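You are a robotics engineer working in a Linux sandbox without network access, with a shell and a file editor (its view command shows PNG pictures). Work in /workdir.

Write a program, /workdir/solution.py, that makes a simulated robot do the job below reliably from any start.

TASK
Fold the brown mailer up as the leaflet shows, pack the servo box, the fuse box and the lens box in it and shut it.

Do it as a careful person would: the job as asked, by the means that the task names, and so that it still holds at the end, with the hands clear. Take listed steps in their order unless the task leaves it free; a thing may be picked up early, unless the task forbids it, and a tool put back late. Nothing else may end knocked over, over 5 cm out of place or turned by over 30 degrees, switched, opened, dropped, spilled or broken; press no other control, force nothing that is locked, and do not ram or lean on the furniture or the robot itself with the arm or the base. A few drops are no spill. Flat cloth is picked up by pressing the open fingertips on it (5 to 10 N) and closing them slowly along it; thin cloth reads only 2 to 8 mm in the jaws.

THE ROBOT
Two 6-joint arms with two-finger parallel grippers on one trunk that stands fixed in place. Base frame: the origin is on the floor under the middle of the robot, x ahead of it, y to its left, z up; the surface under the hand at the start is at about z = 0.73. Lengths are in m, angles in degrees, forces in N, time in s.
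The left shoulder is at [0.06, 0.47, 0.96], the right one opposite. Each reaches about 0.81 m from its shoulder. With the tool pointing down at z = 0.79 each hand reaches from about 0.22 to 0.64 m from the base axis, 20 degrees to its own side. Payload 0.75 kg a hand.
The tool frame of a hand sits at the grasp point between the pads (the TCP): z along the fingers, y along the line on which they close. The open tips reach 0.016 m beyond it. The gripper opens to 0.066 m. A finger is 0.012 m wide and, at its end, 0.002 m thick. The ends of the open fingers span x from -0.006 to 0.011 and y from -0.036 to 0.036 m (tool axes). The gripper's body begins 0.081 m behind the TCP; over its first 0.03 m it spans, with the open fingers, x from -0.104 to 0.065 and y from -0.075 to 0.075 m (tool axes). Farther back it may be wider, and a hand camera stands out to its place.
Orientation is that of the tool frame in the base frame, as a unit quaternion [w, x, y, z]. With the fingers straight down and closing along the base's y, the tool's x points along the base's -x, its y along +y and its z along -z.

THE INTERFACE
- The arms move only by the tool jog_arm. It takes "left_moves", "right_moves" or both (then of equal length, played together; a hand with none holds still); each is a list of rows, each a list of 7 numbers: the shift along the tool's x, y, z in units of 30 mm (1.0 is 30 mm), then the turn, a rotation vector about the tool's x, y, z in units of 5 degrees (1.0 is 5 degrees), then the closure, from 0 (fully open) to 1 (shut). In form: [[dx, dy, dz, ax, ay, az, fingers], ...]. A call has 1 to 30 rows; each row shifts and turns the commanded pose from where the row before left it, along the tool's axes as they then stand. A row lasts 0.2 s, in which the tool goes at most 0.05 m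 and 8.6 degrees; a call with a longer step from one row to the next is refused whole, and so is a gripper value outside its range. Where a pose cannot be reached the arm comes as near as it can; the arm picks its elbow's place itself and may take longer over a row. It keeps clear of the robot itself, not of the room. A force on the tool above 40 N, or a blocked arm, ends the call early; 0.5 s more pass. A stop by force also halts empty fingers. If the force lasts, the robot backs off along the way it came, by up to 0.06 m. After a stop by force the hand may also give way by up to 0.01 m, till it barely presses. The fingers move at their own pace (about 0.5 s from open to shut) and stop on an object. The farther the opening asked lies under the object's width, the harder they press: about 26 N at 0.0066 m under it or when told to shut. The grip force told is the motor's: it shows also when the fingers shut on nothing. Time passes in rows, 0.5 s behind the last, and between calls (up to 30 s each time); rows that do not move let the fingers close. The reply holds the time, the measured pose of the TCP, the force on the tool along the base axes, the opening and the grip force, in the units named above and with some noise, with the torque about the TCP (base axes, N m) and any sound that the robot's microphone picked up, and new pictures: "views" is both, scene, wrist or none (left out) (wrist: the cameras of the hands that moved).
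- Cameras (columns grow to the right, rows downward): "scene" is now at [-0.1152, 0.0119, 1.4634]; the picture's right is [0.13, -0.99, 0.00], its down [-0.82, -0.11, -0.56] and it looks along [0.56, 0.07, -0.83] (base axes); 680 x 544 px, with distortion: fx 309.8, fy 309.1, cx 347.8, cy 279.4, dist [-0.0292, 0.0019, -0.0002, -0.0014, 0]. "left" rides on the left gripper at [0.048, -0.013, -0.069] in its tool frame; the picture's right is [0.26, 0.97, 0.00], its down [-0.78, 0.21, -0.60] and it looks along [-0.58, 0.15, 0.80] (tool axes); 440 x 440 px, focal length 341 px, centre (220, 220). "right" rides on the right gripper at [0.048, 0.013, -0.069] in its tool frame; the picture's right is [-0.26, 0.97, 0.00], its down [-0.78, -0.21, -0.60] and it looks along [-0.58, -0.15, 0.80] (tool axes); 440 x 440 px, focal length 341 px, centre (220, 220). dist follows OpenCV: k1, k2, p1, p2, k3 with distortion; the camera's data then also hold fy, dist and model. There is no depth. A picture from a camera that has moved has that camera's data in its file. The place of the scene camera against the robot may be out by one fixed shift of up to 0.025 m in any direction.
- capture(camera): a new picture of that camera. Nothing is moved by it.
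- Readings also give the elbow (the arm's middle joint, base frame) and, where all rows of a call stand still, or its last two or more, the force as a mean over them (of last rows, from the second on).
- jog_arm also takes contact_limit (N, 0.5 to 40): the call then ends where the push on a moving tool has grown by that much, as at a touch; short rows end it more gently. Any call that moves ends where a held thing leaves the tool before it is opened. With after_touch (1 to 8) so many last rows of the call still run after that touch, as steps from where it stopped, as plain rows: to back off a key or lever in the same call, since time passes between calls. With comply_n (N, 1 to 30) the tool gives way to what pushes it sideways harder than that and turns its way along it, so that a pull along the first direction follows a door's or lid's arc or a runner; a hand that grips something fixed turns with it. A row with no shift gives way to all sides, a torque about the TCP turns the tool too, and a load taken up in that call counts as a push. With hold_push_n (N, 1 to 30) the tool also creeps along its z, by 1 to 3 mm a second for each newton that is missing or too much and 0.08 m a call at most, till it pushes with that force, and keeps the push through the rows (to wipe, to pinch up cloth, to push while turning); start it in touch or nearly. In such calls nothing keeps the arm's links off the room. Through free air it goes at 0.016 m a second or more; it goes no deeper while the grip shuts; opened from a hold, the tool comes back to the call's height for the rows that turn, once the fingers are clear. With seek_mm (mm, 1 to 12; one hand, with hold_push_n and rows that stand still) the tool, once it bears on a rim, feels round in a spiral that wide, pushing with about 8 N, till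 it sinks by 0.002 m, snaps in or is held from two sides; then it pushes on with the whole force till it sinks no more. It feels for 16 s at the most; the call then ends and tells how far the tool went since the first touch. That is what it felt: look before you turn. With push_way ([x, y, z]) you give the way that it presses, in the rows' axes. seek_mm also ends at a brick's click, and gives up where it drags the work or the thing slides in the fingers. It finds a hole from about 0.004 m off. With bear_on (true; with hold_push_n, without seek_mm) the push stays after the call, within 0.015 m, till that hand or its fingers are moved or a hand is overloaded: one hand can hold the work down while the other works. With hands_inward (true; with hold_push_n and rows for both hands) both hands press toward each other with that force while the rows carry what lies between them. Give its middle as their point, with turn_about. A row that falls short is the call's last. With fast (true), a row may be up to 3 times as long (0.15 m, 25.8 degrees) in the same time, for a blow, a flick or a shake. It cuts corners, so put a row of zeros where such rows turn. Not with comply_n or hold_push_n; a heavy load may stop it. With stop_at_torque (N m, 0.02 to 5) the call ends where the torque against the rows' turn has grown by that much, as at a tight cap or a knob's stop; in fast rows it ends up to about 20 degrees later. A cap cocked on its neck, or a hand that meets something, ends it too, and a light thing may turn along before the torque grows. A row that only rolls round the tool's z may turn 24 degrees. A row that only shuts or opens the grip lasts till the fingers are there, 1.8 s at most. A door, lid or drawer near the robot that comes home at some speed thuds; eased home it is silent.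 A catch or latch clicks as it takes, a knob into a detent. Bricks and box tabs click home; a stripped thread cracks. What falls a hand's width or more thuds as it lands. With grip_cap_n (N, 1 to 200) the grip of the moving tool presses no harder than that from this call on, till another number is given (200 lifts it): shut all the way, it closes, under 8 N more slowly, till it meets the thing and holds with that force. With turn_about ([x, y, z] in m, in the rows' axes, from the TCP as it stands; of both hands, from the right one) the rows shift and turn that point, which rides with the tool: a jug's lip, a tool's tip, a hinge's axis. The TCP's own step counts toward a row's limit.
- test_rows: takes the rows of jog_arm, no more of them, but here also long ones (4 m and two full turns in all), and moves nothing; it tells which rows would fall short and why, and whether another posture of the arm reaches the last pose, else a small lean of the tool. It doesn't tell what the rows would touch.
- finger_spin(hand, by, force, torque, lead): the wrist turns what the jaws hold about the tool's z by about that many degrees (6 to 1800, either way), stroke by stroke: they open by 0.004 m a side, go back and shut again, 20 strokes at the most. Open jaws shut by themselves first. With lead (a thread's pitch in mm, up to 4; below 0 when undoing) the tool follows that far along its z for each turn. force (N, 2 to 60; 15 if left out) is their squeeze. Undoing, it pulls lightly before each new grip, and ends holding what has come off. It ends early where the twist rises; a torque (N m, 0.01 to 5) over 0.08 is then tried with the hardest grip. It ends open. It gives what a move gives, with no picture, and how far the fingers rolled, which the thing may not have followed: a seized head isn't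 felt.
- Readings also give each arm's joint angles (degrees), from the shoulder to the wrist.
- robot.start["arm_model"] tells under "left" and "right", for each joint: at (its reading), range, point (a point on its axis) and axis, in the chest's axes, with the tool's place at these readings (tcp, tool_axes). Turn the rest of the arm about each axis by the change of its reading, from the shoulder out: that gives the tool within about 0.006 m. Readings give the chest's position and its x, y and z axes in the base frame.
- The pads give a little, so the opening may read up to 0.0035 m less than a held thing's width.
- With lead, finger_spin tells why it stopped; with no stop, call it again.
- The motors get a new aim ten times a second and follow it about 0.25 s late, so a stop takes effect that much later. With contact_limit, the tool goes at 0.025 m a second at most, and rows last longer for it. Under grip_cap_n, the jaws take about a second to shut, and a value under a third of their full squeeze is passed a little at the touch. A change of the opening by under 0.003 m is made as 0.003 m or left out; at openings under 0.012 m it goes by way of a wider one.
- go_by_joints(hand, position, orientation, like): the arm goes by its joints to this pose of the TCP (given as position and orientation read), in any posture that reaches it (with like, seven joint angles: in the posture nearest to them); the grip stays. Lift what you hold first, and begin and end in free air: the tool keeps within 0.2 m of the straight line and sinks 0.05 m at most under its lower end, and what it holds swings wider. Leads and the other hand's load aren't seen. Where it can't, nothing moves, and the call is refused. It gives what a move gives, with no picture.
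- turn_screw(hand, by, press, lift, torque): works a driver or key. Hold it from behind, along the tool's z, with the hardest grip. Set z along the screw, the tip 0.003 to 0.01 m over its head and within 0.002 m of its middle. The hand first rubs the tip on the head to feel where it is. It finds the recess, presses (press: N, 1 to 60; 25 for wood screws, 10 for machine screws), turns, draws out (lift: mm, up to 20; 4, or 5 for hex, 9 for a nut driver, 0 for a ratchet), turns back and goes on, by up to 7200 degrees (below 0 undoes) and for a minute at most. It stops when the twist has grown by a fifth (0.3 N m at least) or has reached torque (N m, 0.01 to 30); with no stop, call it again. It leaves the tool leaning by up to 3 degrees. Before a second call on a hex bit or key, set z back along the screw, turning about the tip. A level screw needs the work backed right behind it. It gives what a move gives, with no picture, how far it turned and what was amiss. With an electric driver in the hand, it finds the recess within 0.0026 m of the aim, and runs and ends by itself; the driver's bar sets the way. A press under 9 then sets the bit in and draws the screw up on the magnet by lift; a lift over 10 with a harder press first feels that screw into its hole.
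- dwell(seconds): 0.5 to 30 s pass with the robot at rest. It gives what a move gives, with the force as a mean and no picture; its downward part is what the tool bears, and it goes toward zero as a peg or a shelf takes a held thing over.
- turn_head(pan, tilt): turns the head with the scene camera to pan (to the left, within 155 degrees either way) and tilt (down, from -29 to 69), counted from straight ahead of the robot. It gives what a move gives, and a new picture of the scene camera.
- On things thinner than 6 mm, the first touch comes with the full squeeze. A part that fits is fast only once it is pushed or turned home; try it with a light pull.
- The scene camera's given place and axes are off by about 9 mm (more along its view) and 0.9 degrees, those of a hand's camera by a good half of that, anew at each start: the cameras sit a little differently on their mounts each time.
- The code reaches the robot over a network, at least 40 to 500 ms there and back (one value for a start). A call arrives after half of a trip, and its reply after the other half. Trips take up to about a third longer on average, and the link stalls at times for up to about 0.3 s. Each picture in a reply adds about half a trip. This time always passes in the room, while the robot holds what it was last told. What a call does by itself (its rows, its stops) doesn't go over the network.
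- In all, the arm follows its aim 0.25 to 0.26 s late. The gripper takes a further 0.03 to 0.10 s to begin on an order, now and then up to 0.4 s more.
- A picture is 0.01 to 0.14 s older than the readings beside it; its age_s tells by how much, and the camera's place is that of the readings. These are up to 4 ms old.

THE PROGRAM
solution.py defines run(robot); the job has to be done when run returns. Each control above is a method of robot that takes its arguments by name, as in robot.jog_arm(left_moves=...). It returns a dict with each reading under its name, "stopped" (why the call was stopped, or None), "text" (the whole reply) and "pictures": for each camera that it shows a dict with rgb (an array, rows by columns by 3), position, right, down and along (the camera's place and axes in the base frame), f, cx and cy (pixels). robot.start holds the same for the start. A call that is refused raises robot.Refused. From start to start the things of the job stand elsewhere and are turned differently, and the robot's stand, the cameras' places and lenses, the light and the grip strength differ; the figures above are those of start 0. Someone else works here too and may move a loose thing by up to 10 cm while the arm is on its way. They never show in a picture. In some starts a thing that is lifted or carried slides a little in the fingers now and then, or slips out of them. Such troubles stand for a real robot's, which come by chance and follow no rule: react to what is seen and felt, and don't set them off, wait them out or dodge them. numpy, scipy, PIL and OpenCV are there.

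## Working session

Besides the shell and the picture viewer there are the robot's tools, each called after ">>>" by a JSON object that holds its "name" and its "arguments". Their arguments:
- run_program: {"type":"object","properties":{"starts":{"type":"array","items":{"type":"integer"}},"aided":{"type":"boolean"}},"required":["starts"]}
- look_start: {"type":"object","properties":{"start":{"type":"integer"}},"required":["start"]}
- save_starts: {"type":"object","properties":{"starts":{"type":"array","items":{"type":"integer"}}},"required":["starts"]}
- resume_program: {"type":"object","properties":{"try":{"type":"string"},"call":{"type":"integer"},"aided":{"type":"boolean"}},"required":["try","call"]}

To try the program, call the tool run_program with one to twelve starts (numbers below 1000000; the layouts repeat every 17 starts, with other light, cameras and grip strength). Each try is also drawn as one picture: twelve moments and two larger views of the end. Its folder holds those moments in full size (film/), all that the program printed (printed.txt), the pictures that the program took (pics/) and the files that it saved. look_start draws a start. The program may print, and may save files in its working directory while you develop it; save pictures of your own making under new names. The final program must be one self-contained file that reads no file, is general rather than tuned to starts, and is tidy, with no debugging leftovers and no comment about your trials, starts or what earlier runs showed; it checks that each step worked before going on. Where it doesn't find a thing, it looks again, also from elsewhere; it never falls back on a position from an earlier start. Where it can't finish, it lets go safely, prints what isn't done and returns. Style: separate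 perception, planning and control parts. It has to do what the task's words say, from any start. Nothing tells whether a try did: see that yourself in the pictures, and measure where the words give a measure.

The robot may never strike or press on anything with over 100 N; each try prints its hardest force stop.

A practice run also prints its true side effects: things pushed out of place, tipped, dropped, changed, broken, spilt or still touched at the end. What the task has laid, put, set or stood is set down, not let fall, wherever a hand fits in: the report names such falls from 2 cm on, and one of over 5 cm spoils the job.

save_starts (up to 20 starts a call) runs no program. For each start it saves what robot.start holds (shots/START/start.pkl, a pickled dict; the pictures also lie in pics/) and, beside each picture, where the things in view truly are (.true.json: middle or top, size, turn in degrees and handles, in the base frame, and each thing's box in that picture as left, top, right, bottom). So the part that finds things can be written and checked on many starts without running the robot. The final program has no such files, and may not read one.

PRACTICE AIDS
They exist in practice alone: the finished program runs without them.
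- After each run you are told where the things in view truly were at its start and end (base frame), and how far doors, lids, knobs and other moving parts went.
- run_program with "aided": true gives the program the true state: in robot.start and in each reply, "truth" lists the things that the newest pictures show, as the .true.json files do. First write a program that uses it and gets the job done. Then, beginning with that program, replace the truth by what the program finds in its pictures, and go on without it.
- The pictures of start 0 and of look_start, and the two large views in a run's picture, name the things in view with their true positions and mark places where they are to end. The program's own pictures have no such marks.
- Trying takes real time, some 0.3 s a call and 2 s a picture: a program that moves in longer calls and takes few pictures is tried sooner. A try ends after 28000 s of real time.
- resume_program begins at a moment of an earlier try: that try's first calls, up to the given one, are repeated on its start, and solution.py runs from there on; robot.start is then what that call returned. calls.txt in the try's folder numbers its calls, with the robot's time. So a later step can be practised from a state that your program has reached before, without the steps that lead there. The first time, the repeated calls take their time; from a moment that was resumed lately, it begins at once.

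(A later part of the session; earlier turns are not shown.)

```bash
cd /workdir; d=$(ls -d runs/107*); grep -v -E 'shut/tuck_in |crease/crease_lid ' $d/log.txt | sed -E 's/ F[-0-9,]+ w[0-9./]+//; s/ (lo|lt|li|ro|rt|ri|rfe|rbe|lbe|lfe)=[0-9]+//g' | cut -c1-150 | head -170
```

```text
== 743 t=1641 STEP shut the lid M374,-30,-1 f=90 b=90 t=59 lw=103 rw=103
== 743 t=1641 fold the lid part M374,-30,-1 f=90 b=90 t=59 lw=103 rw=103
== 743 t=1641 fold the lid part M374,-30,-1 f=90 b=90 t=59 lw=103 rw=103
#744 approach/travel/faulty_go l:-95,162,63 e-92,8,-44 | M374,-30,-1 f=90 b=90 t=59 lw=103 rw=103
#745 approach/travel/faulty_go l:-0,145,110 e-0,0,-3 | M374,-30,-1 f=90 b=90 t=59 lw=103 rw=103
#747 LOOK crease/hold_wall/approach left 0.9s dP7.4,2.6,0.8 t=55~1(59)! 
#748 hold_wall/approach/faulty_go l:-2,94,57 e-2,-2,-2 | M374,-30,-1 f=90 b=90 t=59 lw=103 rw=103
#749 hold_wall/land/faulty_go l:1,92,58 e-1,-1,-1 | M374,-30,-1 f=90 b=90 t=59 lw=103 rw=103
#750 hold_wall/grip/faulty_go l:1,91,58 e-1,-1,-1 | M374,-32,-1 f=90 b=90 t=59 lw=103 rw=103
#751 hold_wall/press/faulty_go l:2,93,56 e-1,-1,-3 | M374,-32,-1 f=90 b=90 t=59 lw=103 rw=103
#752 hold_wall/press/faulty_go l:2,93,55 e-0,-1,-4 | M374,-32,-1 f=90 b=90 t=59 lw=103 rw=103
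#753 approach/travel/faulty_go r:56,18,227 e0,-0,1 | M374,-32,-1 f=90 b=90 t=59 lw=103 rw=103
#755 LOOK crease/crease_lid/approach right 1.1s dP9.4,0.1,0.2 t=55~1(59)! 
#756 crease_lid/approach/faulty_go r:53,28,190 e-2,-2,-0 | M374,-32,-1 f=90 b=90 t=59 lw=103 rw=103
#757 crease/crease_lid/faulty_go r:50,28,183 e-1,-2,-1 | M374,-32,-1 f=90 b=90 t=59 lw=103 rw=103
#758 crease/crease_lid/faulty_go r:17,28,171 e-7,-2,-4 | M374,-32,-1 f=90 b=91 l=14 t=65 lw=103 rw=103
#759 crease/crease_lid/faulty_go r:-6,27,161 e-4,-3,-2 | M374,-32,-1 f=90 b=91 l=26 t=65 lw=103 rw=103
#760 crease/crease_lid/faulty_go r:-27,26,143 e-2,-4,-1 | M374,-32,-1 f=90 b=91 l=39 t=69 lw=103 rw=103
#761 crease/crease_lid/faulty_go r:-45,26,118 e-1,-4,-2 | M374,-32,-1 f=90 b=91 l=54 t=70 lw=103 rw=103
While trying to fold the lid part: INJECTED in crease_lid.
#762 let_go/grip/faulty_go r:-46,32,124 e-2,2,4 | M374,-32,-1 f=90 b=91 l=51 t=66 lw=103 rw=103
#763 recover/let_go/faulty_go r:-47,31,135 e-3,1,3 | M374,-32,-1 f=90 b=91 l=44 t=66 lw=103 rw=103
#764 let_go/back_out/faulty_go r:-74,9,182 e-2,-2,1 | M374,-33,-1 f=90 b=91 l=26 t=59 lw=103 rw=103
#765 let_go/travel/faulty_go r:-110,-369,215 e-2,1,2 | M374,-33,-1 f=90 b=91 l=26 t=59 lw=103 rw=103
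#766 recover/let_go/jump | M374,-33,-1 f=90 b=91 l=26 t=59 lw=103 rw=103
#767 let_go/grip/faulty_go l:1,97,58 e2,0,-1 | M374,-33,-1 f=90 b=91 l=26 t=59 lw=103 rw=103
#768 recover/let_go/faulty_go l:2,98,69 e2,1,-2 | M374,-33,-1 f=90 b=91 l=26 t=59 lw=103 rw=103
#769 let_go/back_out/faulty_go l:-3,145,103 e-1,-0,-2 | M374,-33,-1 f=90 b=91 l=26 t=59 lw=103 rw=103
#770 let_go/travel/faulty_go l:-123,431,211 e-1,1,-2 | M374,-33,-1 b=91 rw=103
#771 recover/let_go/jump | M374,-33,-1 b=91 rw=103
#772 LOOK shut/recover  1.7s dP11.4,1.8,-0.1 t=56~7 
#773 visit_vantage/travel/faulty_go r:-70,-104,238 e-1,1,-1 | M374,-33,-1 f=90 b=91 l=26 t=59 lw=103 rw=103
#775 LOOK shut/recover/measure right 7.6s dP10.9,2.8,0.0 l=30~0(26)! t=55~1(59)! 
#776 visit_vantage/travel/faulty_go r:4,-148,207 e-0,-2,1 | M374,-33,-1 f=90 b=91 l=26 t=59 rw=103
#778 LOOK shut/recover/measure right 12.1s dP8.9,4.1,0.1 t=50~1(59)! FALSE lw=106~4 missed ['t']
#779 visit_vantage/travel/faulty_go r:97,-93,230 e-2,-2,0 | M374,-33,-1 b=91 l=26 t=59 lw=103 rw=103
#781 LOOK shut/recover/measure right 12.4s dP7.8,4.4,0.2 lw=106~4(103)! 
#782 go_home/travel/faulty_go r:-110,-372,212 e-1,0,-1 | M374,-33,-1 b=91 rw=103
== 782 t=1751 fold the lid part M374,-33,-1 b=91 rw=103
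#783 approach/travel/faulty_go l:-0,145,114 e-0,0,1 | M374,-33,-1 f=90 b=91 l=26 t=59 lw=103 rw=103
#785 LOOK crease/hold_wall/approach left 0.9s dP7.8,3.7,0.5 
#786 hold_wall/approach/faulty_go l:-1,96,59 e-1,-0,0 | M374,-33,-1 f=90 b=91 l=26 t=59 lw=103 rw=103
#787 hold_wall/land/faulty_go l:2,90,60 e1,-0,0 | M374,-33,-1 f=90 b=91 l=26 t=59 lw=103 rw=103
#788 hold_wall/grip/faulty_go l:2,89,59 e2,-1,-0 | M374,-36,-1 f=90 b=91 l=26 t=59 lw=103 rw=103
#789 hold_wall/press/faulty_go l:2,93,56 e1,0,-3 | M374,-36,-1 f=90 b=91 l=26 t=59 lw=103 rw=103
#790 hold_wall/press/faulty_go l:2,92,55 e1,-0,-3 | M374,-36,-1 f=90 b=91 l=26 t=59 lw=103 rw=103
#791 approach/travel/faulty_go r:-12,19,208 e0,-1,-0 | M374,-36,-1 f=90 b=91 l=26 t=59 lw=103 rw=103
#793 LOOK crease/crease_lid/approach right 1.1s dP9.3,3.3,0.2 
#794 crease_lid/approach/faulty_go r:-8,30,173 e-0,-0,1 | M374,-36,-1 f=90 b=91 l=26 t=59 lw=103 rw=103
#795 crease/crease_lid/faulty_go r:-9,29,164 e-1,-1,1 | M374,-36,-1 f=90 b=91 l=26 t=59 lw=103 rw=103
#796 crease/crease_lid/faulty_go r:-33,27,137 e-4,-2,-5 | M374,-36,-1 f=90 b=91 l=43 t=69 lw=103 rw=103
#797 crease/crease_lid/faulty_go r:-48,27,114 e-1,-2,-3 | M374,-36,-1 f=90 b=90 l=57 t=71 lw=103 rw=103
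#798 crease/crease_lid/faulty_go r:-57,27,91 e0,-3,-2 | M374,-36,-1 f=90 b=90 l=69 t=70 lw=103 rw=103
#799 crease/crease_lid/faulty_go r:-60,28,72 e1,-2,-1 | M374,-36,-1 f=90 b=89 l=80 t=70 lw=103 rw=103
#800 crease/crease_lid/wait | M375,-36,-1 f=90 b=89 l=80 t=70 lw=103 rw=103
#801 crease/crease_lid/faulty_go r:-28,30,148 e0,-0,1 | M375,-36,-1 f=90 b=90 l=49 t=59 lw=103 rw=103
#802 crease_lid/retire/faulty_go r:-35,21,184 e-0,0,-1 | M375,-36,-1 f=90 b=90 l=49 t=59 lw=103 rw=103
#803 visit_vantage/travel/faulty_go r:-13,26,176 e-2,0,1 | M375,-36,-1 f=90 b=90 l=49 t=59 lw=103 rw=103
#805 LOOK shut/crease/measure right 5.4s dP8.6,2.1,0.3 
#806 visit_vantage/travel/faulty_go r:19,-6,170 e0,-1,1 | M375,-36,0 f=90 b=90 l=49 t=59 lw=103 rw=103
#808 LOOK shut/crease/measure right 6.4s dP8.2,2.3,0.1 
#809 approach/travel/faulty_go r:-24,18,177 e5,-12,7 | M374,-36,0 f=90 b=90 l=49 t=59 lw=103 rw=103
#810 approach/travel/faulty_go r:-25,25,167 e0,-1,0 | M374,-36,0 f=90 b=90 l=49 t=59 lw=103 rw=103
#812 LOOK shut/tuck_in/approach right 1.4s dP8.6,2.0,0.3 
#813 tuck_in/approach/faulty_go r:-31,29,128 e-2,-1,-0 | M374,-36,0 f=90 b=90 l=49 t=59 lw=103 rw=103
#814 shut/tuck_in/faulty_go r:-30,29,113 e0,-1,-0 | M374,-36,0 f=90 b=90 l=53 t=62 lw=103 rw=103
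#815 shut/tuck_in/faulty_go r:-32,29,109 e-1,-1,1 | M374,-36,0 f=90 b=90 l=56 t=68 lw=103 rw=103
#816 shut/tuck_in/faulty_go r:-31,29,107 e-1,-1,1 | M374,-36,0 f=90 b=90 l=56 t=77 lw=103 rw=103
#817 shut/tuck_in/faulty_go r:-29,29,105 e-0,-1,2 | M374,-36,0 f=90 b=89 l=57 t=87 lw=103 rw=103
#818 shut/tuck_in/faulty_go r:-28,29,102 e-1,-1,1 | M374,-36,0 f=90 b=88 l=59 t=97 lw=103 rw=103
While trying to fold the lid part: INJECTED in tuck_in.
#819 let_go/grip/faulty_go r:-32,30,104 e-5,0,3 | M375,-36,0 f=90 b=89 l=60 t=80 lw=103 rw=103
#820 recover/let_go/faulty_go r:-33,30,117 e-5,0,3 | M375,-36,0 f=90 b=89 l=56 t=68 lw=103 rw=103
#821 let_go/back_out/faulty_go r:-45,17,171 e-1,-0,1 | M374,-36,0 f=90 b=89 l=49 t=59 lw=103 rw=103
#822 let_go/travel/faulty_go r:-117,-367,216 e-3,0,3 | M374,-36,0 f=90 b=89 l=49 t=59 lw=103 rw=103
#823 recover/let_go/jump | M374,-36,0 f=90 b=90 l=49 t=59 lw=103 rw=103
#824 let_go/grip/faulty_go l:0,95,60 e-0,0,1 | M374,-36,0 f=90 b=90 l=49 t=59 lw=103 rw=103
#825 recover/let_go/faulty_go l:0,96,69 e0,2,-2 | M374,-36,0 f=90 b=90 l=49 t=59 lw=103 rw=103
#826 let_go/back_out/faulty_go l:2,145,106 e1,1,0 | M374,-36,0 f=90 b=90 l=49 t=59 lw=103 rw=103
#827 let_go/travel/faulty_go l:-115,432,214 e-0,-1,1 | M374,-36,0 t=59 rw=103
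#828 recover/let_go/jump | M374,-36,0 t=59 rw=103
#829 LOOK recover  1.0s dP12.8,2.2,0.4 l=70~13 t=75~10(59)! lw=103~4 rw=102~4 
#830 visit_vantage/travel/faulty_go r:-57,-105,198 e1,-0,-0 | M374,-36,0 f=90 b=90 l=49 t=59 lw=103 rw=103
#832 LOOK recover/measure right 5.2s dP9.5,3.4,0.1 lw=103~4 
#833 visit_vantage/travel/faulty_go r:-52,-14,181 e-38,-7,1 | M374,-36,0 f=90 b=90 l=49 t=59 lw=103 rw=103
#834 visit_vantage/travel/faulty_go r:-11,-5,180 e-1,-0,-2 | M374,-36,0 f=90 b=90 l=49 t=59 lw=103 rw=103
#836 LOOK recover/measure right 5.7s dP8.6,3.3,0.1 lw=103~4 
#837 go_home/travel/faulty_go r:-117,-368,214 e-2,-1,1 | M374,-36,0 rw=103
== 837 t=1887 fold the lid part M374,-36,0 rw=103
#838 approach/travel/faulty_go l:-0,145,112 e-0,0,-1 | M374,-36,0 f=90 b=90 l=49 t=59 lw=103 rw=103
#840 LOOK shut/hold_wall/approach left 1.1s dP9.0,3.5,0.4 
#841 hold_wall/approach/faulty_go l:2,95,59 e2,-1,-0 | M374,-36,0 f=90 b=90 l=49 t=59 lw=103 rw=103
#842 hold_wall/land/faulty_go l:1,90,60 e2,-1,1 | M374,-36,0 f=90 b=90 l=49 t=59 lw=103 rw=103
#843 hold_wall/grip/faulty_go l:1,90,59 e2,-1,-0 | M374,-39,0 f=90 b=90 l=48 t=59 lw=103 rw=103
#844 hold_wall/press/faulty_go l:0,93,56 e2,0,-3 | M374,-39,0 f=90 b=90 l=48 t=59 lw=103 rw=103
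#845 hold_wall/press/faulty_go l:-1,93,55 e1,-0,-3 | M374,-39,0 f=90 b=90 l=48 t=59 lw=103 rw=103
#846 approach/travel/faulty_go r:-27,25,166 e-3,-1,-2 | M374,-39,0 f=90 b=90 l=48 t=59 lw=103 rw=103
#848 LOOK shut/tuck_in/approach right 1.4s dP9.0,3.1,0.5 
#849 tuck_in/approach/faulty_go r:-32,29,126 e-4,-1,-2 | M374,-39,0 f=90 b=90 l=48 t=59 lw=103
#850 shut/tuck_in/faulty_go r:-31,28,114 e-1,-1,-1 | M374,-39,0 f=90 b=90 l=52 t=65 lw=103
#851 shut/tuck_in/faulty_go r:-32,28,108 e-1,-2,-0 | M374,-39,0 f=90 b=89 l=55 t=73 lw=103
#852 shut/tuck_in/faulty_go r:-31,28,106 e-0,-2,0 | M374,-39,0 f=90 b=89 l=55 t=82 lw=103
#853 shut/tuck_in/faulty_go r:-28,28,104 e1,-2,1 | M374,-39,0 f=90 b=89 l=56 t=94 lw=103
#854 shut/tuck_in/faulty_go r:-27,29,102 e1,-1,0 | M374,-39,0 f=90 b=89 l=57 t=100 lw=103
#855 shut/tuck_in/faulty_go r:-26,28,101 e-0,-2,1 | M374,-39,0 f=90 b=88 l=57 t=107 lw=103
#856 shut/tuck_in/faulty_go r:-28,29,97 e-0,-2,3 | M374,-39,0 f=90 b=88 l=60 t=108 lw=103
#857 shut/tuck_in/faulty_go r:-31,28,89 e-1,-2,-0 | M374,-39,0 f=90 b=88 l=65 t=107 lw=103
#858 shut/tuck_in/faulty_go r:-34,28,83 e-2,-2,-0 | M374,-39,0 f=90 b=88 l=69 t=101 lw=103
#859 shut/tuck_in/faulty_go r:-35,29,76 e-1,-1,-1 | M374,-39,0 f=90 b=88 l=73 t=101 lw=103
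While trying to fold the lid part: INJECTED in tuck_in.
#860 let_go/grip/faulty_go r:-36,31,79 e-1,0,2 | M374,-39,0 f=90 b=89 l=74 t=100 lw=103
#861 recover/let_go/faulty_go r:-36,30,89 e-2,-0,-0 | M374,-39,0 f=90 b=89 l=74 t=100 lw=103
#862 let_go/back_out/faulty_go r:-68,16,138 e-1,-1,-1 | M374,-39,0 f=90 b=89 l=73 t=100 lw=103
#863 let_go/travel/faulty_go r:-119,-363,214 e-1,0,1 | M374,-39,0 f=90 b=89 l=73 t=100 lw=103
#864 recover/let_go/jump | M374,-39,0 f=90 b=89 l=73 t=100 lw=103
#865 let_go/grip/faulty_go l:2,93,60 e3,-1,1 | M374,-40,1 f=90 b=89 l=73 t=100 lw=103
#866 recover/let_go/faulty_go l:2,96,70 e3,2,-1 | M374,-40,1 f=90 b=89 l=73 t=100 lw=103
#867 let_go/back_out/faulty_go l:-1,145,104 e-1,2,-2 | M374,-40,1 f=90 b=89 l=73 t=100 lw=103
#868 let_go/travel/faulty_go l:-109,437,213 e0,-1,-0 | M374,-40,1 t=100
#869 recover/let_go/jump | M374,-40,1 t=100
#870 LOOK recover  1.2s dP12.1,2.6,0.4 l=70~13(73)! t=75~10(100)! lw=102~4 rw=102~4 
#871 visit_vantage/travel/faulty_go r:-58,-107,197 e-0,-2,-1 | M374,-40,1 f=90 b=89 l=73 t=100 lw=103
#873 LOOK recover/measure right 6.2s dP8.7,2.9,-0.1 t=104~1(100)! lw=102~6 
#874 visit_vantage/travel/faulty_go r:-44,81,191 e9,-23,3 | M374,-40,1 f=90 b=89 l=73 t=100 lw=103 rw=103
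#875 visit_vantage/travel/faulty_go r:-53,104,189 e-2,0,1 | M374,-40,1 f=90 b=89 l=73 t=100 lw=103 rw=103
#877 LOOK recover/measure right 7.2s dP8.3,2.8,-0.1 t=96~0(100)! lw=99~0(103)! rw=99~3(103)! 
#878 go_home/travel/faulty_go r:-118,-362,215 e-1,0,2 | M374,-40,1 l=73 t=100
== 878 t=1975 fold the lid part M374,-40,1 l=73 t=100
#879 approach/travel/faulty_go l:-1,147,114 e-1,2,1 | M374,-40,1 f=90 b=89 l=73 t=100 lw=103
#881 LOOK shut/hold_wall/approach left 1.1s dP8.5,2.8,0.0 t=96~1(100)! lw=99~1(103)! rw=99~3 
#882 hold_wall/approach/faulty_go l:-1,96,60 e-1,0,1 | M374,-40,1 f=90 b=89 l=73 t=100 lw=103
#883 hold_wall/land/faulty_go l:1,91,60 e-0,1,1 | M374,-40,0 f=90 b=89 l=73 t=100 lw=103
#884 hold_wall/grip/faulty_go l:1,91,60 e0,1,1 | M374,-42,0 f=90 b=89 l=73 t=100 lw=103
#885 hold_wall/press/faulty_go l:1,93,56 e-0,2,-3 | M374,-42,0 f=90 b=89 l=73 t=100 lw=103
#886 hold_wall/press/faulty_go l:1,93,55 e-0,1,-4 | M374,-42,0 f=90 b=89 l=73 t=100 lw=103
#887 approach/travel/faulty_go r:-45,29,123 e2,3,1 | M374,-42,0 f=89 b=89 l=73 t=100 lw=103
#889 LOOK shut/tuck_in/approach right 1.4s dP8.7,1.9,0.5 t=96~1(100)! lw=99~1(103)! rw=99~3 
#890 tuck_in/approach/faulty_go r:-34,29,83 e3,-1,-1 | M374,-42,0 f=89 b=89 l=73 t=100 lw=103
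#891 shut/tuck_in/faulty_go r:-32,27,91 e4,-3,-1 | M374,-42,0 f=89 b=89 l=73 t=100 lw=103
#892 shut/tuck_in/faulty_go r:-27,26,106 e4,-3,-2 | M374,-42,0 f=89 b=89 l=73 t=100 lw=103
#893 shut/tuck_in/faulty_go r:-25,26,105 e5,-4,-1 | M374,-42,0 f=89 b=89 l=73 t=100 lw=103
#894 shut/tuck_in/faulty_go r:-20,24,102 e8,-6,-1 | M374,-42,0 f=89 b=89 l=73 t=100 lw=103
#895 shut/tuck_in/faulty_go r:-19,24,101 e8,-6,-0 | M374,-42,0 f=89 b=89 l=73 t=100 lw=103
#896 shut/tuck_in/faulty_go r:-17,23,101 e9,-6,1 | M374,-42,0 f=89 b=89 l=73 t=100 lw=103
#897 shut/tuck_in/faulty_go r:-17,23,100 e10,-7,5 | M374,-42,0 f=89 b=89 l=74 t=100 lw=103
#898 shut/tuck_in/faulty_go r:-21,24,91 e8,-6,1 | M374,-42,0 f=89 b=90 l=79 t=98 lw=103
#899 shut/tuck_in/faulty_go r:-23,23,85 e9,-6,1 | M374,-42,0 f=89 b=90 l=83 t=95 lw=103
#900 shut/tuck_in/faulty_go r:-25,23,78 e9,-7,-0 | M374,-42,0 f=89 b=90 l=88 t=92 lw=103
#901 shut/tuck_in/faulty_go r:-47,26,77 e-3,-3,-4 | M374,-42,0 f=89 b=91 l=90 t=90 lw=103
#902 shut/tuck_in/faulty_go r:-51,26,53 e-3,-4,-3 | M374,-42,0 f=89 b=91 l=92 t=88 lw=103
#903 tuck_in/press/faulty_go r:-52,26,53 e-3,-4,-3 | M374,-42,0 f=89 b=91 l=92 t=88 lw=103
#904 tuck_in/press/faulty_go r:-52,26,53 e-3,-4,-3 | M374,-42,0 f=89 b=91 l=92 t=88 lw=103
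#905 shut/tuck_in/wait | M374,-42,0 f=89 b=91 l=92 t=88 lw=103
#906 tuck_in/retire/faulty_go r:-62,18,131 e-2,0,-2 | M374,-42,0 f=89 b=91 l=92 t=88 lw=103
#907 travel/retire/faulty_go l:1,142,114 e-1,-1,1 | M374,-42,0 f=89 b=91 l=92 t=88 lw=103
#908 go_home/travel/faulty_go l:-109,443,215 e-1,1,2 | M374,-42,0 f=89 b=91 l=92 t=88 lw=103
#909 visit_vantage/travel/faulty_go r:52,-23,112 e1,-1,-0 | M374,-42,0 f=89 b=91 l=92 t=88 lw=103
#911 LOOK shut/measure right 8.9s dP7.1,2.2,0.4 l=57~6(92)! FALSE t=90~4 lw=103~4 rw=103~4 missed ['t']
#912 visit_vantage/travel/faulty_go r:-17,-147,157 e-1,-1,1 | M374,-42,0 f=89 b=91 l=92 t=88 lw=103 rw=103
#914 LOOK shut/measure right 4.1s dP8.0,2.4,0.2 t=90~4 lw=103~4 rw=102~4 
== 914 t=2050 END M374,-42,0 f=89 b=91 l=92 t=88 lw=103 rw=103
#915 grip/faulty_go r:-17,-147,158 e-1,-1,1 | M374,-42,0 f=89 b=91 l=92 t=88 lw=103 rw=103
#916 faulty_go r:-18,-148,169 e-2,-2,0 | M374,-42,0 f=89 b=91 l=92 t=88 lw=103 rw=103
#917 back_out/faulty_go r:-19,-174,224 e-3,-2,1 | M374,-42,0 f=89 b=91 l=92 t=88 lw=103 rw=103
#918 travel/faulty_go r:-118,-361,215 e-1,-3,2 | M374,-42,0 f=89 l=92 rw=103
#919 jump | M374,-42,0 f=89 l=92 t=88 rw=103
#920 travel/faulty_go l:-111,445,214 e-3,4,1 | M374,-42,0 f=89 l=92 t=88 rw=103
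#921 jump | M374,-42,0 f=89 l=92 t=88 rw=103
RESULT DONE t=2064 cpu=117 M374,-42,0 f=89 l=92 t=88 rw=103
```

```bash
cd /workdir; ls src dev; wc -l src/*.py; cat dev/mk.py
```

```text
dev:
E
L
S
T
base.py
bays.pkl
cal0.py
cal1.py
cal2.py
cal3.py
dry.py
e1.py
e2.py
ed.py
f1.py
ff.py
fitlib.py
heard.py
hook.py
hook_old.py
kin.py
kin0.py
last.sh
leftmost.py
lg.py
lib.py
lib0.py
lib1.py
lifts.py
locks.py
maps.py
mk.py
mk.sh
mont.py
moved.py
o_ear.py
opt.py
plot.py
reach.py
reach2.py
recal.py
relook.py
s0.py
series.py
sights.py
stiff.py
walls.py
x0.py
x1.py
x2.py
x3.py
x4.py
x5.py
x6.py
x7.py
x8.py
x9.py
xa.py
xb.py
xc.py
xd.py

src:
a_geom.py
b_model.py
c_belief.py
d_table.py
f_plan.py
g_poses.py
h_layout.py
k_control.py
m_skills.py
n_job.py
   171 src/a_geom.py
   119 src/b_model.py
   491 src/c_belief.py
    91 src/d_table.py
   238 src/f_plan.py
   267 src/g_poses.py
   192 src/h_layout.py
   207 src/k_control.py
   397 src/m_skills.py
   589 src/n_job.py
  2762 total
#!/usr/bin/env python3
"""mk.py [UPTO [run call]...] [NAME=value...] | final: src (+ hook) -> solution.py"""
import sys,glob,zlib,base64,pickle,py_compile
src=''.join(open(f).read() for f in sorted(glob.glob('/workdir/src/[a-y]_*.py')))
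if sys.argv[1:2]==['final']:
    open('/workdir/solution.py','w').write(src); py_compile.compile('/workdir/solution.py',doraise=True); sys.exit()
opts=[a for a in sys.argv[1:] if '=' in a]; args=[a for a in sys.argv[1:] if '=' not in a]
states={}; upto=int(args[0]) if args else 99
for run,n in zip(args[1::2],args[2::2]):
    d=sorted(glob.glob('/workdir/runs/'+run+'*'))[0]; raw=open(f'{d}/state_{n}.pkl','rb').read(); s=pickle.loads(raw)
    t=s.get('time') or next(e for e in pickle.load(open(d+'/log.pkl','rb')) if e['n']==int(n))['reply']['time']
    states[float(t)]=base64.b64encode(zlib.compress(raw)).decode(); print('resume',d.split('/')[-1],'call',s['calls'],'t',t)
open('/workdir/solution.py','w').write(src+f'\nSTATES={states!r}\nUPTO={upto}\n'+open('/workdir/dev/hook.py').read()+'\n'.join(opts)+'\n')
py_compile.compile('/workdir/solution.py',doraise=True)
```

```bash
cd /workdir; cat src/n_job.py
```

```text
# ----------------------------------------------------------------------------
# The job, step by step
# ----------------------------------------------------------------------------

class Job(Boxes):
    vain_nips = 0  # how many nips in a row have slipped off; the next one bears down harder for each

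    @property
    def lead(self):
        return lead_hand(self.bay)

    @property
    def helper(self):
        return OTHER[self.lead]

    def steps(self):
        return [("find the mailer and calibrate the arms", self.get_bearings),
                ("lay the blank out within reach", self.lay_out),
                ("lift the edges of the side walls", self.lift_side_edges),
                ("raise the back wall", self.raise_back),
                ("raise the front wall", self.raise_front),
                ("turn the ears in", self.turn_ears),
                ("fold and lock one side wall", self.fold_first_side),
                ("fold and lock the other side wall", self.fold_second_side),
                ("pack the boxes", self.pack_boxes),
                ("bend the tuck and the wings", self.bend_flaps),
                ("shut the lid", self.shut_lid)]

    def reach_fold(self, hinge, least, act, tries=3):
        self.ensure(f"fold the {hinge} part", lambda: self.belief.knows(hinge) and self.belief.fold(hinge) >= least, act, tries)

    def get_bearings(self):
        for hand in SIDE:
            self.rig.jump(hand, home(hand))
        for head in (None, (0, 56), (12, 62), (-12, 50)):
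            if head:
                self.rig.call("turn_head", pan=head[0], tilt=head[1])
            view = self.view("scene")
            fit = search_mailer(self.belief, view)
            self.bay = survey_bay(fit.belief, view) if trusted(fit) and fit.score > 40 else None
            if self.bay:
                break
        else:
            raise Failure("the mailer and its bay are not to be seen")
        self.belief.adopt(fit.belief)
        self.ensure("calibrate the arms", lambda: all(self.belief.spread(ZEROS[hand])[3:].max() < 0.012 for hand in SIDE),
                    lambda: self.calibrate(CALIBRATION_VIEWS))
        self.bay = survey_bay(self.belief, self.view("scene")) or self.bay

    def calibrate(self, views):
        """Learns the arms' and cameras' errors by looking at the flat blank in many attitudes."""
        for hand in SIDE:
            for *angles, (u, v), distance in views:
                pose = vantage_near(self.obstacles(hand), self.belief.point(u, SIDE[hand] * v, 0), distance, *angles)
                if pose is not None:
                    with contextlib.suppress(NoWay):
                        self.travel(hand, pose, hold=2)
                        self.look(hand, slip=0)
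                        self.belief.adopt(fit_fingers(self.belief, self.last_views[hand]))
            self.go_home(hand)

    def lay_out(self):
        flat, upright = work_places(self.bay)

        def make_room():
            self.make_room(swept_room(self.belief, flat) + work_room(self.bay, flat, FLAT_WORK_ROOM),
                           work_room(self.bay, upright, UPRIGHT_WORK_ROOM))

        def tow():
            make_room()
            self.tow(flat)

        self.ensure("tow the blank", lambda: lies_at(self.belief, flat, 8 * MM, 3), tow, tries=5)
        self.calibrate(WORKING_VIEWS)
        self.belief.end_calibration()
        make_room()

    def nip(self, hand, nip):
        """Spans a low panel with the jaws and rolls the hand over the inner finger, which creases the panel up."""
        rig = self.rig

        def pose(roll, opening=FULL_OPENING):
            return shifted(nip_pose(self.belief, nip, roll, opening), aside)

        def pinching(rolls):
            return [pose(roll, rig.opening(hand))._replace(grip=1.0) for roll in rolls]

        self.approach(hand, lambda: shifted(nip_pose(self.belief, nip, NIP_LEVEL), 8 * MM * Z), back=0.04)
        hinge, before = self.belief.axes @ PANELS[nip.panel].axis, self.belief.fold(nip.panel)
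        aside, push = -(rig.lag(hand) @ hinge) * hinge, nip.push + min(3 * self.vain_nips, 8)
        with self.folding({nip.panel: (before + 13, 9)}):
            rig.land(hand, nip_pose(self.belief, nip, NIP_LEVEL))
            rig.press(hand, push, nip.finger)
            level = np.degrees(np.arcsin(unit(rig.tip(hand, -nip.finger) - rig.tip(hand, nip.finger))[2])) - 0.7
            rig.go(hand, pose(NIP_LEVEL, FULL_OPENING - (nip.gap + 3) * MM), hold=1)
            rig.go(hand, *pinching([level]), hold=5, grip_cap_n=nip.squeeze)
            span = rig.opening(hand)
            rig.go(hand, *pinching(np.linspace(level, nip.roll, 7)[1:]), step_angle=8.3, hold=2, grip_cap_n=nip.squeeze)
            if rig.opening(hand) > 0.85 * span:
                rig.exert(hand, -Z * nip.push * 0.7, nip.finger)
                rig.go(hand, *pinching(nip.roll - vec(7, 15, 22)), grip_cap_n=6)
                off = shifted(pose(nip.roll - 22), 3 * MM * Z)
            else:
                off = shifted(rig.goal(hand), 8 * MM * Z)._replace(grip=grip_for(rig.opening(hand) / MM + 10))
            rig.exert(hand, 0)
            rig.go(hand, off, shifted(pose(8), 0.018 * Z), step_angle=5, **FREE_GRIP)
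        self.measure(hand, [nip.panel], least=1)
        self.vain_nips = self.vain_nips + 1 if self.belief.fold(nip.panel) < before + 3 else 0

    def lift_edge(self, hand, part, least):
        def act():
            self.go_home(OTHER[hand])
            self.nip(hand, nip_for(hand, part))

        self.reach_fold(nip_for(hand, part).panel, least, act, tries=5)

    def lift_side_edges(self):
        for hand in (self.helper, self.lead):
            self.lift_edge(hand, "inner", 17)

    def raise_back(self):
        hand, wing = self.lead, self.lead + " wing"

        def by_the_wing():
            self.lift_edge(hand, "wing", 13)
            self.anchor(self.helper)
            with self.folding({"back": (48, 15), "lid": (1, 3), "tuck": (0, 2), wing: (15, 8)}):
                self.swing_back_up(hand)
            self.measure(hand, ["back", "lid", wing])

        def by_the_tuck():
            self.anchor(self.helper)
            with self.folding({"back": (80, 6), "lid": (1, 3), "tuck": (0, 3)}):
                self.bend(hand, "back", 146, lambda angle: back_push_pose(self.belief, hand, angle), "tuck", 1.25, 20)
            self.measure(hand, ["back", "lid", "tuck"])

        self.reach_fold("back", 30, by_the_wing)
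        self.reach_fold("back", 76, by_the_tuck)

    def swing_back_up(self, hand):
        """Slides a finger under a wing, grips it, and swings the lid and the back wall up by it."""
        rig = self.rig

        def hold(back, grip=1.0):
            return wing_hold_pose(self.belief, hand, back, grip)

        self.approach(hand, lambda: scoop_pose(self.belief, hand, 145))
        rig.go(hand, scoop_pose(self.belief, hand, 112), hold(0, 0.0), step=0.006)
        rig.go(hand, *(hold(0, grip) for grip in np.linspace(0.1, 0.9, 9)))
        rig.go(hand, hold(0), hold=3, grip_cap_n=14)
        for angles in (np.linspace(8, 102, 12), np.linspace(92, 60, 4)):
            rig.go(hand, *map(hold, angles), step=0.012)
        rig.grip(hand, 0.6, **FREE_GRIP)
        rig.back_out(hand, 0.05)

    def put_in_place(self):
        """Brings the mailer to the place where its walls are folded, or at least near it."""
        place = work_places(self.bay)[1]
        move = self.drag if self.lead + " outer" in self.belief.settled else self.tow
        try:
            self.ensure("tow the mailer", lambda: lies_at(self.belief, place, 12 * MM, 4), lambda: move(place))
        except Failure:
            if not lies_at(self.belief, place, 30 * MM, 10):
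                raise

    def keep_in_place(self, hand):
        self.put_in_place()
        self.anchor(hand)

    def raise_front(self):
        hand, nip = self.lead, nip_for(self.lead, "front")

        def lift():
            self.keep_in_place(self.helper)
            self.nip(hand, nip_for(hand, "flat front") if self.belief.fold("front") < 7 else nip)

        def curl():
            self.keep_in_place(self.helper)
            with self.folding({"front": (80, 8)}):
                self.curl_front(hand, nip)
            self.retire(hand)
            self.measure(hand, ["front"])

        room = work_room(self.bay, work_places(self.bay)[1], UPRIGHT_WORK_ROOM)
        self.go_home(hand)
        self.make_room(room, room)
        self.reach_fold("front", 17, lift, tries=7)
        self.reach_fold("front", 62, curl)

    def curl_front(self, hand, nip):
        """Turns the nipped front wall right over with the outer finger, so that it stays up."""
        rig, inward, finger = self.rig, self.belief.axes @ X, TIP - 0.02 * nip.finger * Y

        def pose(angle):
            return curl_pose(self.belief, nip, start, angle)

        start = self.belief.fold("front")
        self.approach(hand, lambda: shifted(pose(start), -6 * MM * inward))
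        rig.exert(hand, 3 * inward, at=finger)
        rig.go(hand, pose(start), hold=1)
        angles = [start] + [angle for angle in (43, 64, 90, 111, 139) if angle > start + 4]
        for first, last in zip(angles, angles[1:]):
            force = 4 * inward if last <= 90 else 5 * inner_normal(self.belief, "front", {"front": last})
            rig.exert(hand, force, at=finger)
            rig.go(hand, *map(pose, np.linspace(first, last, 4)[1:]), step=0.005)
        rig.wait(10)
        rig.exert(hand, 0)
        rig.go(hand, *map(pose, (125, 110, 95, 80)), shifted(pose(76), -6 * MM * inward), step=0.008)

    def turn_ear(self, hand, wall, least=80):
        ear = f"{hand} {wall} ear"

        def act():
            if not self.rig.pressing(OTHER[hand]):
                self.go_home(hand)
                self.keep_in_place(OTHER[hand])
            with self.folding({ear: (88, 8), wall: (66, 5)}):
                self.bend(hand, ear, 150 if wall == "front" else 157, lambda angle: ear_push_pose(self.belief, hand, wall, angle), ear, 2.0, 10)
            self.measure(hand, [ear, wall])

        self.reach_fold(ear, least, act)

    def turn_ears(self):
        for hand, wall in itertools.product((self.lead, self.helper), ("back", "front")):
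            self.turn_ear(hand, wall)

    def lies_low(self, hand):
        return self.belief.fold(hand + " outer") < 28

    def fold_first_side(self):
        def lift():
            for hand, wall in itertools.product((self.lead, self.helper), ("back", "front")):
                self.turn_ear(hand, wall, 70)
            self.put_in_place()
            self.bear_on(self.helper, lambda: floor_hold_pose(self.belief, self.helper), 14)
            self.lift_wall(self.lead)

        self.lock_side(self.lead, lift, self.stand_walls)

    def fold_second_side(self):
        def lift():
            self.clamp(self.lead)
            for wall in ("back", "front"):
                self.turn_ear(self.helper, wall, 82)
            self.put_in_place()
            self.clamp(self.lead)
            self.lift_wall(self.helper)

        self.lock_side(self.helper, lift, self.clamp)

    def lock_side(self, hand, lift, steady):
        """Folds a side wall, while the other hand steadies the mailer, till both its tabs are heard to click home."""
        clicks = self.rig.clicks

        def locked():
            return self.rig.clicks >= clicks + 2

        def act():
            if self.lies_low(hand):
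                lift()
            with self.folding({"front": (UPRIGHT, 2), "back": (UPRIGHT, 2)}):
                steady(OTHER[hand])
                self.fold_wall(hand)
                if not locked():
                    raise Failure("the wall's tabs have not caught")

        self.ensure(f"lock the {hand} wall", locked, act, tries=5)
        self.belief.settle(locked_folds(hand))
        self.let_go()

    def stand_walls(self, hand):
        """Holds front and back wall upright, and the mailer down, by bearing on the two ears of a side."""
        rig, walls = self.rig, ("front", "back")
        ears = {ear: (self.belief.fold(ear) - 3, 4) for ear in side_ears(hand)}

        def standing():
            return vec(*map(self.belief.fold, walls))

        def pose(angles):
            return shifted(ear_span_pose(landed, hand, angles, start), offset)

        self.approach(hand, lambda: shifted(ear_span_pose(self.belief, hand, standing(), standing()), 8 * MM * Z), back=0.01)
        landed, start, offset = self.belief.copy(), standing(), -rig.lag(hand) * (1, 1, 0)
        rig.go(hand, pose(start), step=0.004)
        rig.press(hand, 14)
        asked, change = start, UPRIGHT + vec(3, -1) - start
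        for tolerance in (2.5, 2.5, 3, 4):
            with self.folding({**ears, "front": (UPRIGHT, 5), "back": (UPRIGHT, 5)}):
                rig.go(hand, *map(pose, np.linspace(asked, asked + change, 2 + int(np.abs(change).max() / 2))), hold=3)
            self.measure(OTHER[hand], walls, least=1)
            asked, change = asked + change, UPRIGHT - standing()
            if np.abs(change).max() < tolerance:
                return
            if np.abs(change).max() > 15:
                break
        raise Failure("the front and back walls do not stand upright")

    def fold_wall(self, hand):
        """Rolls a half-raised side wall over the ears and presses its tabs home; else it springs back."""
        def start():
            pose, normal = wall_pose(self.belief, hand, rolling_keys(self.belief, hand)[0])
            return shifted(pose, -8 * MM * normal)

        self.approach(hand, start, back=0.04)
        sprung_back = dict(zip(wall_hinges(hand), ((48, 10), (35, 25), (35, 15))))
        with self.folding({**sprung_back, **{ear: (90, 4) for ear in side_ears(hand)}}):
            self.roll_wall(hand, rolling_keys(self.belief, hand))
            self.pinch_wall(hand)
            self.lock_wall(hand)

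    def roll_wall(self, hand, keys):
        """Where the finger bears too near the hinge to fold the wall's top, it takes a new hold higher up."""
        rig, outward = self.rig, SIDE[hand] * self.belief.axes @ Y
        first_rise = -np.clip(0.7 * rig.lag(hand)[2], -2 * MM, 5 * MM)
        rig.land(hand, shifted(wall_pose(self.belief, hand, keys[0])[0], first_rise * Z))
        self.push_wall(hand, keys, 0, 1, first_rise, hold=1)
        for rise in first_rise + vec(0, 3, 6) * MM:
            self.push_wall(hand, keys, 1, 3.5, rise, hold=1)
            if rig.lag(hand) @ outward < 7.5 * MM:
                return self.push_wall(hand, keys, 3.5, len(keys) - 1, rise, hold=1)
            self.push_wall(hand, keys, 3.5, 1, rise)
        raise Failure("the wall's top does not give way")

    def push_wall(self, hand, keys, start, end, rise=0, hold=0):
        """Takes the finger that bears on a side wall between two rows of key values, in the first rows higher by `rise`.

        It pushes square to where the card is at the beginning of each stage, so as not to slip toward the hinge.
        """
        def pose(at):
            pose, normal = wall_pose(self.belief, hand, between_keys(keys, at))
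            return shifted(pose, Z * np.interp(at, (3.5, 5), (rise, 0))), normal

        stages = np.linspace(start, end, 1 + int(2 * abs(end - start)))
        for first, last in zip(stages, stages[1:]):
            self.rig.exert(hand, between_keys(keys, last)[-1] * pose(min(first, last))[1], at=TIP + 0.018 * SIDE[hand] * Y)
            self.rig.go(hand, *(pose(at)[0] for at in np.linspace(first, last, 5)[1:]), step=0.008, hold=hold)

    def lift_wall(self, hand):
        def start():
            return wall_pose(self.belief, hand, lifting_keys(self.belief, hand)[0])[0]

        self.approach(hand, lambda: shifted(start(), 0.014 * SIDE[hand] * self.belief.axes @ Y), back=0)
        keys = lifting_keys(self.belief, hand)
        with self.folding(dict(zip(wall_hinges(hand), ((50, 8), (keys[0, 1] + 2, 4), (keys[0, 2] + 5, 6))))):
            self.rig.go(hand, start(), step=0.008)
            self.push_wall(hand, keys, 0, len(keys) - 1)
        self.retire(hand, 0.04)
        self.measure(hand, wall_hinges(hand), least=1)
        if self.lies_low(hand):
            raise Failure("the wall has not come up")

    def pinch_wall(self, hand):
        """Pinches a rolled wall together, which brings its tabs over their slots."""
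        def pinch(opening):
            return wall_pinch_pose(self.belief, hand, opening)

        self.rig.exert(hand, 2 * Z)
        self.rig.go(hand, *map(pinch, (28, 22)), step=0.003)
        self.rig.go(hand, pinch(18)._replace(grip=1.0), hold=1)
        self.rig.go(hand, pinch(9.4)._replace(grip=1.0), step=0.003, hold=3)
        for pull in (3, 6):
            if self.rig.opening(hand) > 10.5 * MM:
                self.rig.exert(hand, pull * (Z + SIDE[hand] * self.belief.axes @ Y))
                self.rig.go(hand, self.rig.goal(hand), hold=5)
        if not 5 * MM < self.rig.opening(hand) < 12 * MM:
            raise Failure("the wall has not rolled over")
        self.rig.press(hand, 10)

    def lock_wall(self, hand):
        """Presses a pinched wall down, first by letting the jaws slide along its faces and then from the top."""
        rig = self.rig
        for force, hold in ((18, 3), (28, 3), (34, 12), (8, 3)):
            rig.exert(hand, -force * Z)
            rig.go(hand, rig.goal(hand), hold=hold, grip_cap_n=17)
        rig.exert(hand, 0)
        rig.grip(hand, grip_for(30), **FREE_GRIP)
        rig.back_out(hand, 0.07, step=0.015)
        rig.go(hand, over_wall_pose(self.belief, hand, 0, 87.5, 76, 2.5), hold=2)
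        rig.land(hand, over_wall_pose(self.belief, hand, 0, 87.5, 64, 2.5))
        rig.press(hand, 22)
        rig.wait(1)
        rig.press(hand, 0)
        rig.shift(hand, 0.015 * Z)

    def clamp(self, hand):
        """Holds the mailer by a locked side wall."""
        if not self.rig.grips(hand):
            self.approach(hand, lambda: over_wall_pose(self.belief, hand, 10, 89.7, 75, 26), back=0.01)
            self.rig.land(hand, over_wall_pose(self.belief, hand, 10, 89.7, 35, 26), step=0.015)
            self.rig.grip(hand, 1.0, hold=4)
            self.rig.press(hand, 8)

    def drag(self, place):
        """Slides the mailer to a place by the side wall that was locked first."""
        rig, hand = self.rig, self.lead
        self.go_home(self.helper)
        self.clamp(hand)
        rig.press(hand, 0)
        end = carried(rig.goal(hand), self.belief.x[POSE], place)
        self.belief.reset(POSE, place, (6 * MM, 6 * MM, 0.05))
        rig.go(hand, end, step=0.008, step_angle=2, hold=2)
        rig.press(hand, 8)
        self.look(hand)

    def pack(self, name):
        def act():
            plan = best_transfer(self.grasps(name), slot(self.belief, name), self.both_obstacles(without=name), True)
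            if plan:
                self.transfer(name, *plan, inside=True)
            else:
                self.park([name], Zones(swept_room(self.belief, self.belief.x[POSE])))

        self.ensure(f"pack the {name} box", lambda: is_packed(self.belief, self.box(name)), act, tries=6)

    def pack_boxes(self):
        self.look(slip=2 * MM)
        self.put_in_place()
        for name in SLOTS:
            self.pack(name)

    def hold_inside(self, hand):
        """Holds the mailer down by the packed box on the hand's side."""
        def pose():
            return inside_hold_pose(self.belief, hand, self.boxes["fuse" if hand == "left" else "servo"])

        if not self.rig.pressing(hand):
            self.go_home(OTHER[hand])
            self.travel(hand, shifted(pose(), 8 * MM * Z - 0.085 * pose().axes[:, 2]))
            self.rig.go(hand, shifted(pose(), 8 * MM * Z))
            self.rig.land(hand, pose())
            self.rig.press(hand, 15)

    def leave_inside(self, hand):
        if self.rig.pressing(hand):
            self.rig.exert(hand, 0)
            self.rig.shift(hand, 5 * MM * Z)
            self.rig.back_out(hand, 0.085)

    def bend_flaps(self):
        def bend(hand, hinge, rest, move):
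            def act():
                self.leave_inside(hand)
                self.hold_inside(OTHER[hand])
                with self.folding({hinge: (rest, 15), "lid": (self.belief.fold("lid"), 3)}):
                    move(hand)
                self.measure(hand, [hinge, "lid"])

            self.reach_fold(hinge, 0.82 * rest, act)

        bend(self.helper, "tuck", 60, self.bend_tuck)
        for hand in (self.helper, self.lead):
            bend(hand, hand + " wing", 103, self.bend_wing)
        self.go_home(self.lead)
        self.leave_inside(self.helper)

    def bend_tuck(self, hand):
        rig = self.rig

        def pose(angle, grip=1.0):
            return tuck_hold_pose(self.belief, hand, angle, grip)

        self.approach(hand, lambda: pose(self.belief.fold("tuck"), 0.6))
        rig.grip(hand, 1.0, hold=4, grip_cap_n=14)
        rig.go(hand, *map(pose, np.linspace(self.belief.fold("tuck"), 105, 13)), step_angle=5)
        rig.wait(6)
        rig.go(hand, *map(pose, np.linspace(105, 68, 5)), step_angle=5)
        rig.grip(hand, 0.7, **FREE_GRIP)
        rig.back_out(hand, 0.07)

    def bend_wing(self, hand):
        """Folds a wing right over and pinches it to the lid, so that it springs back no farther than square."""
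        rig, wing = self.rig, hand + " wing"

        def pose(angle):
            return wing_pose(self.belief, hand, angle)

        def normal(angle):
            return inner_normal(self.belief, wing, {wing: angle})

        self.approach(hand, lambda: shifted(pose(self.belief.fold(wing)), -0.01 * normal(self.belief.fold(wing))), 0.04)
        angles = [self.belief.fold(wing)] + [a for a in (30, 60, 90, 115, 140) if a > self.belief.fold(wing) + 5]
        for first, last in zip(angles, angles[1:]):
            force = 3 * normal(last - 10) * ((0.3, 1, 0) if last > 120 else 1)
            rig.exert(hand, force, at=TIP + 0.025 * SIDE[hand] * Y)
            rig.go(hand, *map(pose, np.linspace(first, last, 5)[1:]), step=0.006)
        rig.exert(hand, 0)
        rig.go(hand, pose(160), pose(175)._replace(grip=1.0), hold=4, grip_cap_n=9)
        rig.wait(10)
        rig.go(hand, *map(pose, (160, 140, 120, 100, 80)), step=0.008, **FREE_GRIP)
        rig.back_out(hand, 0.04)

    def holds_down(self, hand):
        return self.rig.pressing(hand) and self.rig.lag(hand)[2] > -9 * MM

    def hold_wall(self, hand):
        """Bears on a side wall's top with one finger; the other lies against its outside and keeps it from slipping in."""
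        rig, s = self.rig, SIDE[hand]
        if not self.holds_down(hand):
            outward = s * self.belief.axes @ Y
            self.approach(hand, lambda: shifted(wall_hold_pose(self.belief, hand, 24), 6 * MM * outward))
            rig.land(hand, wall_hold_pose(self.belief, hand, 24))
            rig.grip(hand, grip_for(9), hold=3)
            self.belief.x[:2] -= 2 * MM * outward[:2]
            self.belief.unsettle(2 * MM, 0)
            rig.press(hand, 18, -s, aside=-2 * outward)
        if not self.holds_down(hand):
            raise Failure("the finger does not stay on the side wall")

    def shut_lid(self):
        def crease(hand):
            self.hold_wall(OTHER[hand])
            with self.folding({"lid": (49, 10), "tuck": (60, 8)}):
                self.crease_lid(hand)
            self.measure(hand, ["lid", "tuck"])

        def shut():
            hand = self.nearest_hand()
            self.reach_fold("lid", 35, lambda: crease(hand))
            self.hold_wall(OTHER[hand])
            with self.folding({"lid": (88, 12), "tuck": (90, 4), "left wing": (103, 4), "right wing": (103, 4)}):
                self.tuck_in(hand)
            self.go_home(OTHER[hand])
            self.measure(hand, ["lid"])

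        self.reach_fold("lid", 86, shut, tries=4)

    def crease_lid(self, hand):
        """Draws the lid forward by the root of its tuck and holds it there till its crease has set."""
        rig = self.rig

        def pose(lid, tuck):
            return crease_pose(self.belief, hand, lid, tuck)

        def short_of_tuck():
            return shifted(pose(self.belief.fold("lid"), self.belief.fold("tuck")), -8 * MM * inner_normal(self.belief, "tuck", {}))

        self.approach(hand, short_of_tuck, back=0.02)
        rig.go(hand, pose(self.belief.fold("lid"), self.belief.fold("tuck")), step=0.004)
        angles = [self.belief.fold("lid")] + [a for a in (12, 25, 40, 55, 68, 78) if a > self.belief.fold("lid") + 3]
        for first, last in zip(angles, angles[1:]):
            along, _, across = self.belief.frames({"lid": last})["lid"][0].T
            rig.exert(hand, 2.7 * across - 4 * along)
            rig.go(hand, pose((first + last) / 2, 72), pose(last, 72), step=0.008)
        rig.wait(10)
        rig.exert(hand, 0)
        rig.go(hand, pose(65, 65), pose(52, 60), pose(40, 55), step=0.008)
        self.retire(hand, 0.02)

    def tuck_in(self, hand):
        """Squeezes the tuck under the lid, steers it in behind the front wall, and presses the lid down."""
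        rig, s = self.rig, SIDE[hand]

        def angles(at):
            keys = [(self.belief.fold("lid"), self.belief.fold("tuck")), (53, 78), (54, 96), (55, 113), (62, 114), (70, 107)]
            return between_keys(keys, at)

        def pose(at):
            return straddle_pose(self.belief, hand, *angles(at))

        self.approach(hand, lambda: shifted(pose(0), 8 * MM * Z), back=0.02)
        for at in np.arange(0.5, 5.1, 0.5):
            if not self.holds_down(OTHER[hand]):
                raise Failure("the finger has slipped off the side wall")
            folds = dict(zip(("lid", "tuck"), angles(at)))
            rig.exert(hand, min(3, 1 + at) * inner_normal(self.belief, "tuck", folds)
                      + np.interp(at, (0, 3, 5), (0, 1, 2.5)) * inner_normal(self.belief, "lid", folds))
            rig.go(hand, pose(at - 0.25), pose(at), step=0.005, step_angle=3)
        rig.exert(hand, -3 * Z, at=TIP + 0.025 * s * Y)
        rig.go(hand, lid_press_pose(self.belief, hand, 71, 46, -24), lid_press_pose(self.belief, hand, 72), step_angle=3)
        rig.go(hand, *(lid_press_pose(self.belief, hand, lid) for lid in (78, 84, 91)), step=0.005)
        rig.press(hand, 6, s)
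        rig.wait(10)
        self.retire(hand)


def run(robot):
    job = Job(robot)
    steps = job.steps()
    try:
        while steps:
            steps[0][1]()
            steps.pop(0)
        print("The mailer is folded, packed and shut.")
    except Failure as failure:
        print(f"Stopped: {failure}. Not done: {'; '.join(name for name, _ in steps)}.")
    with contextlib.suppress(Failure):
        job.let_go()
```

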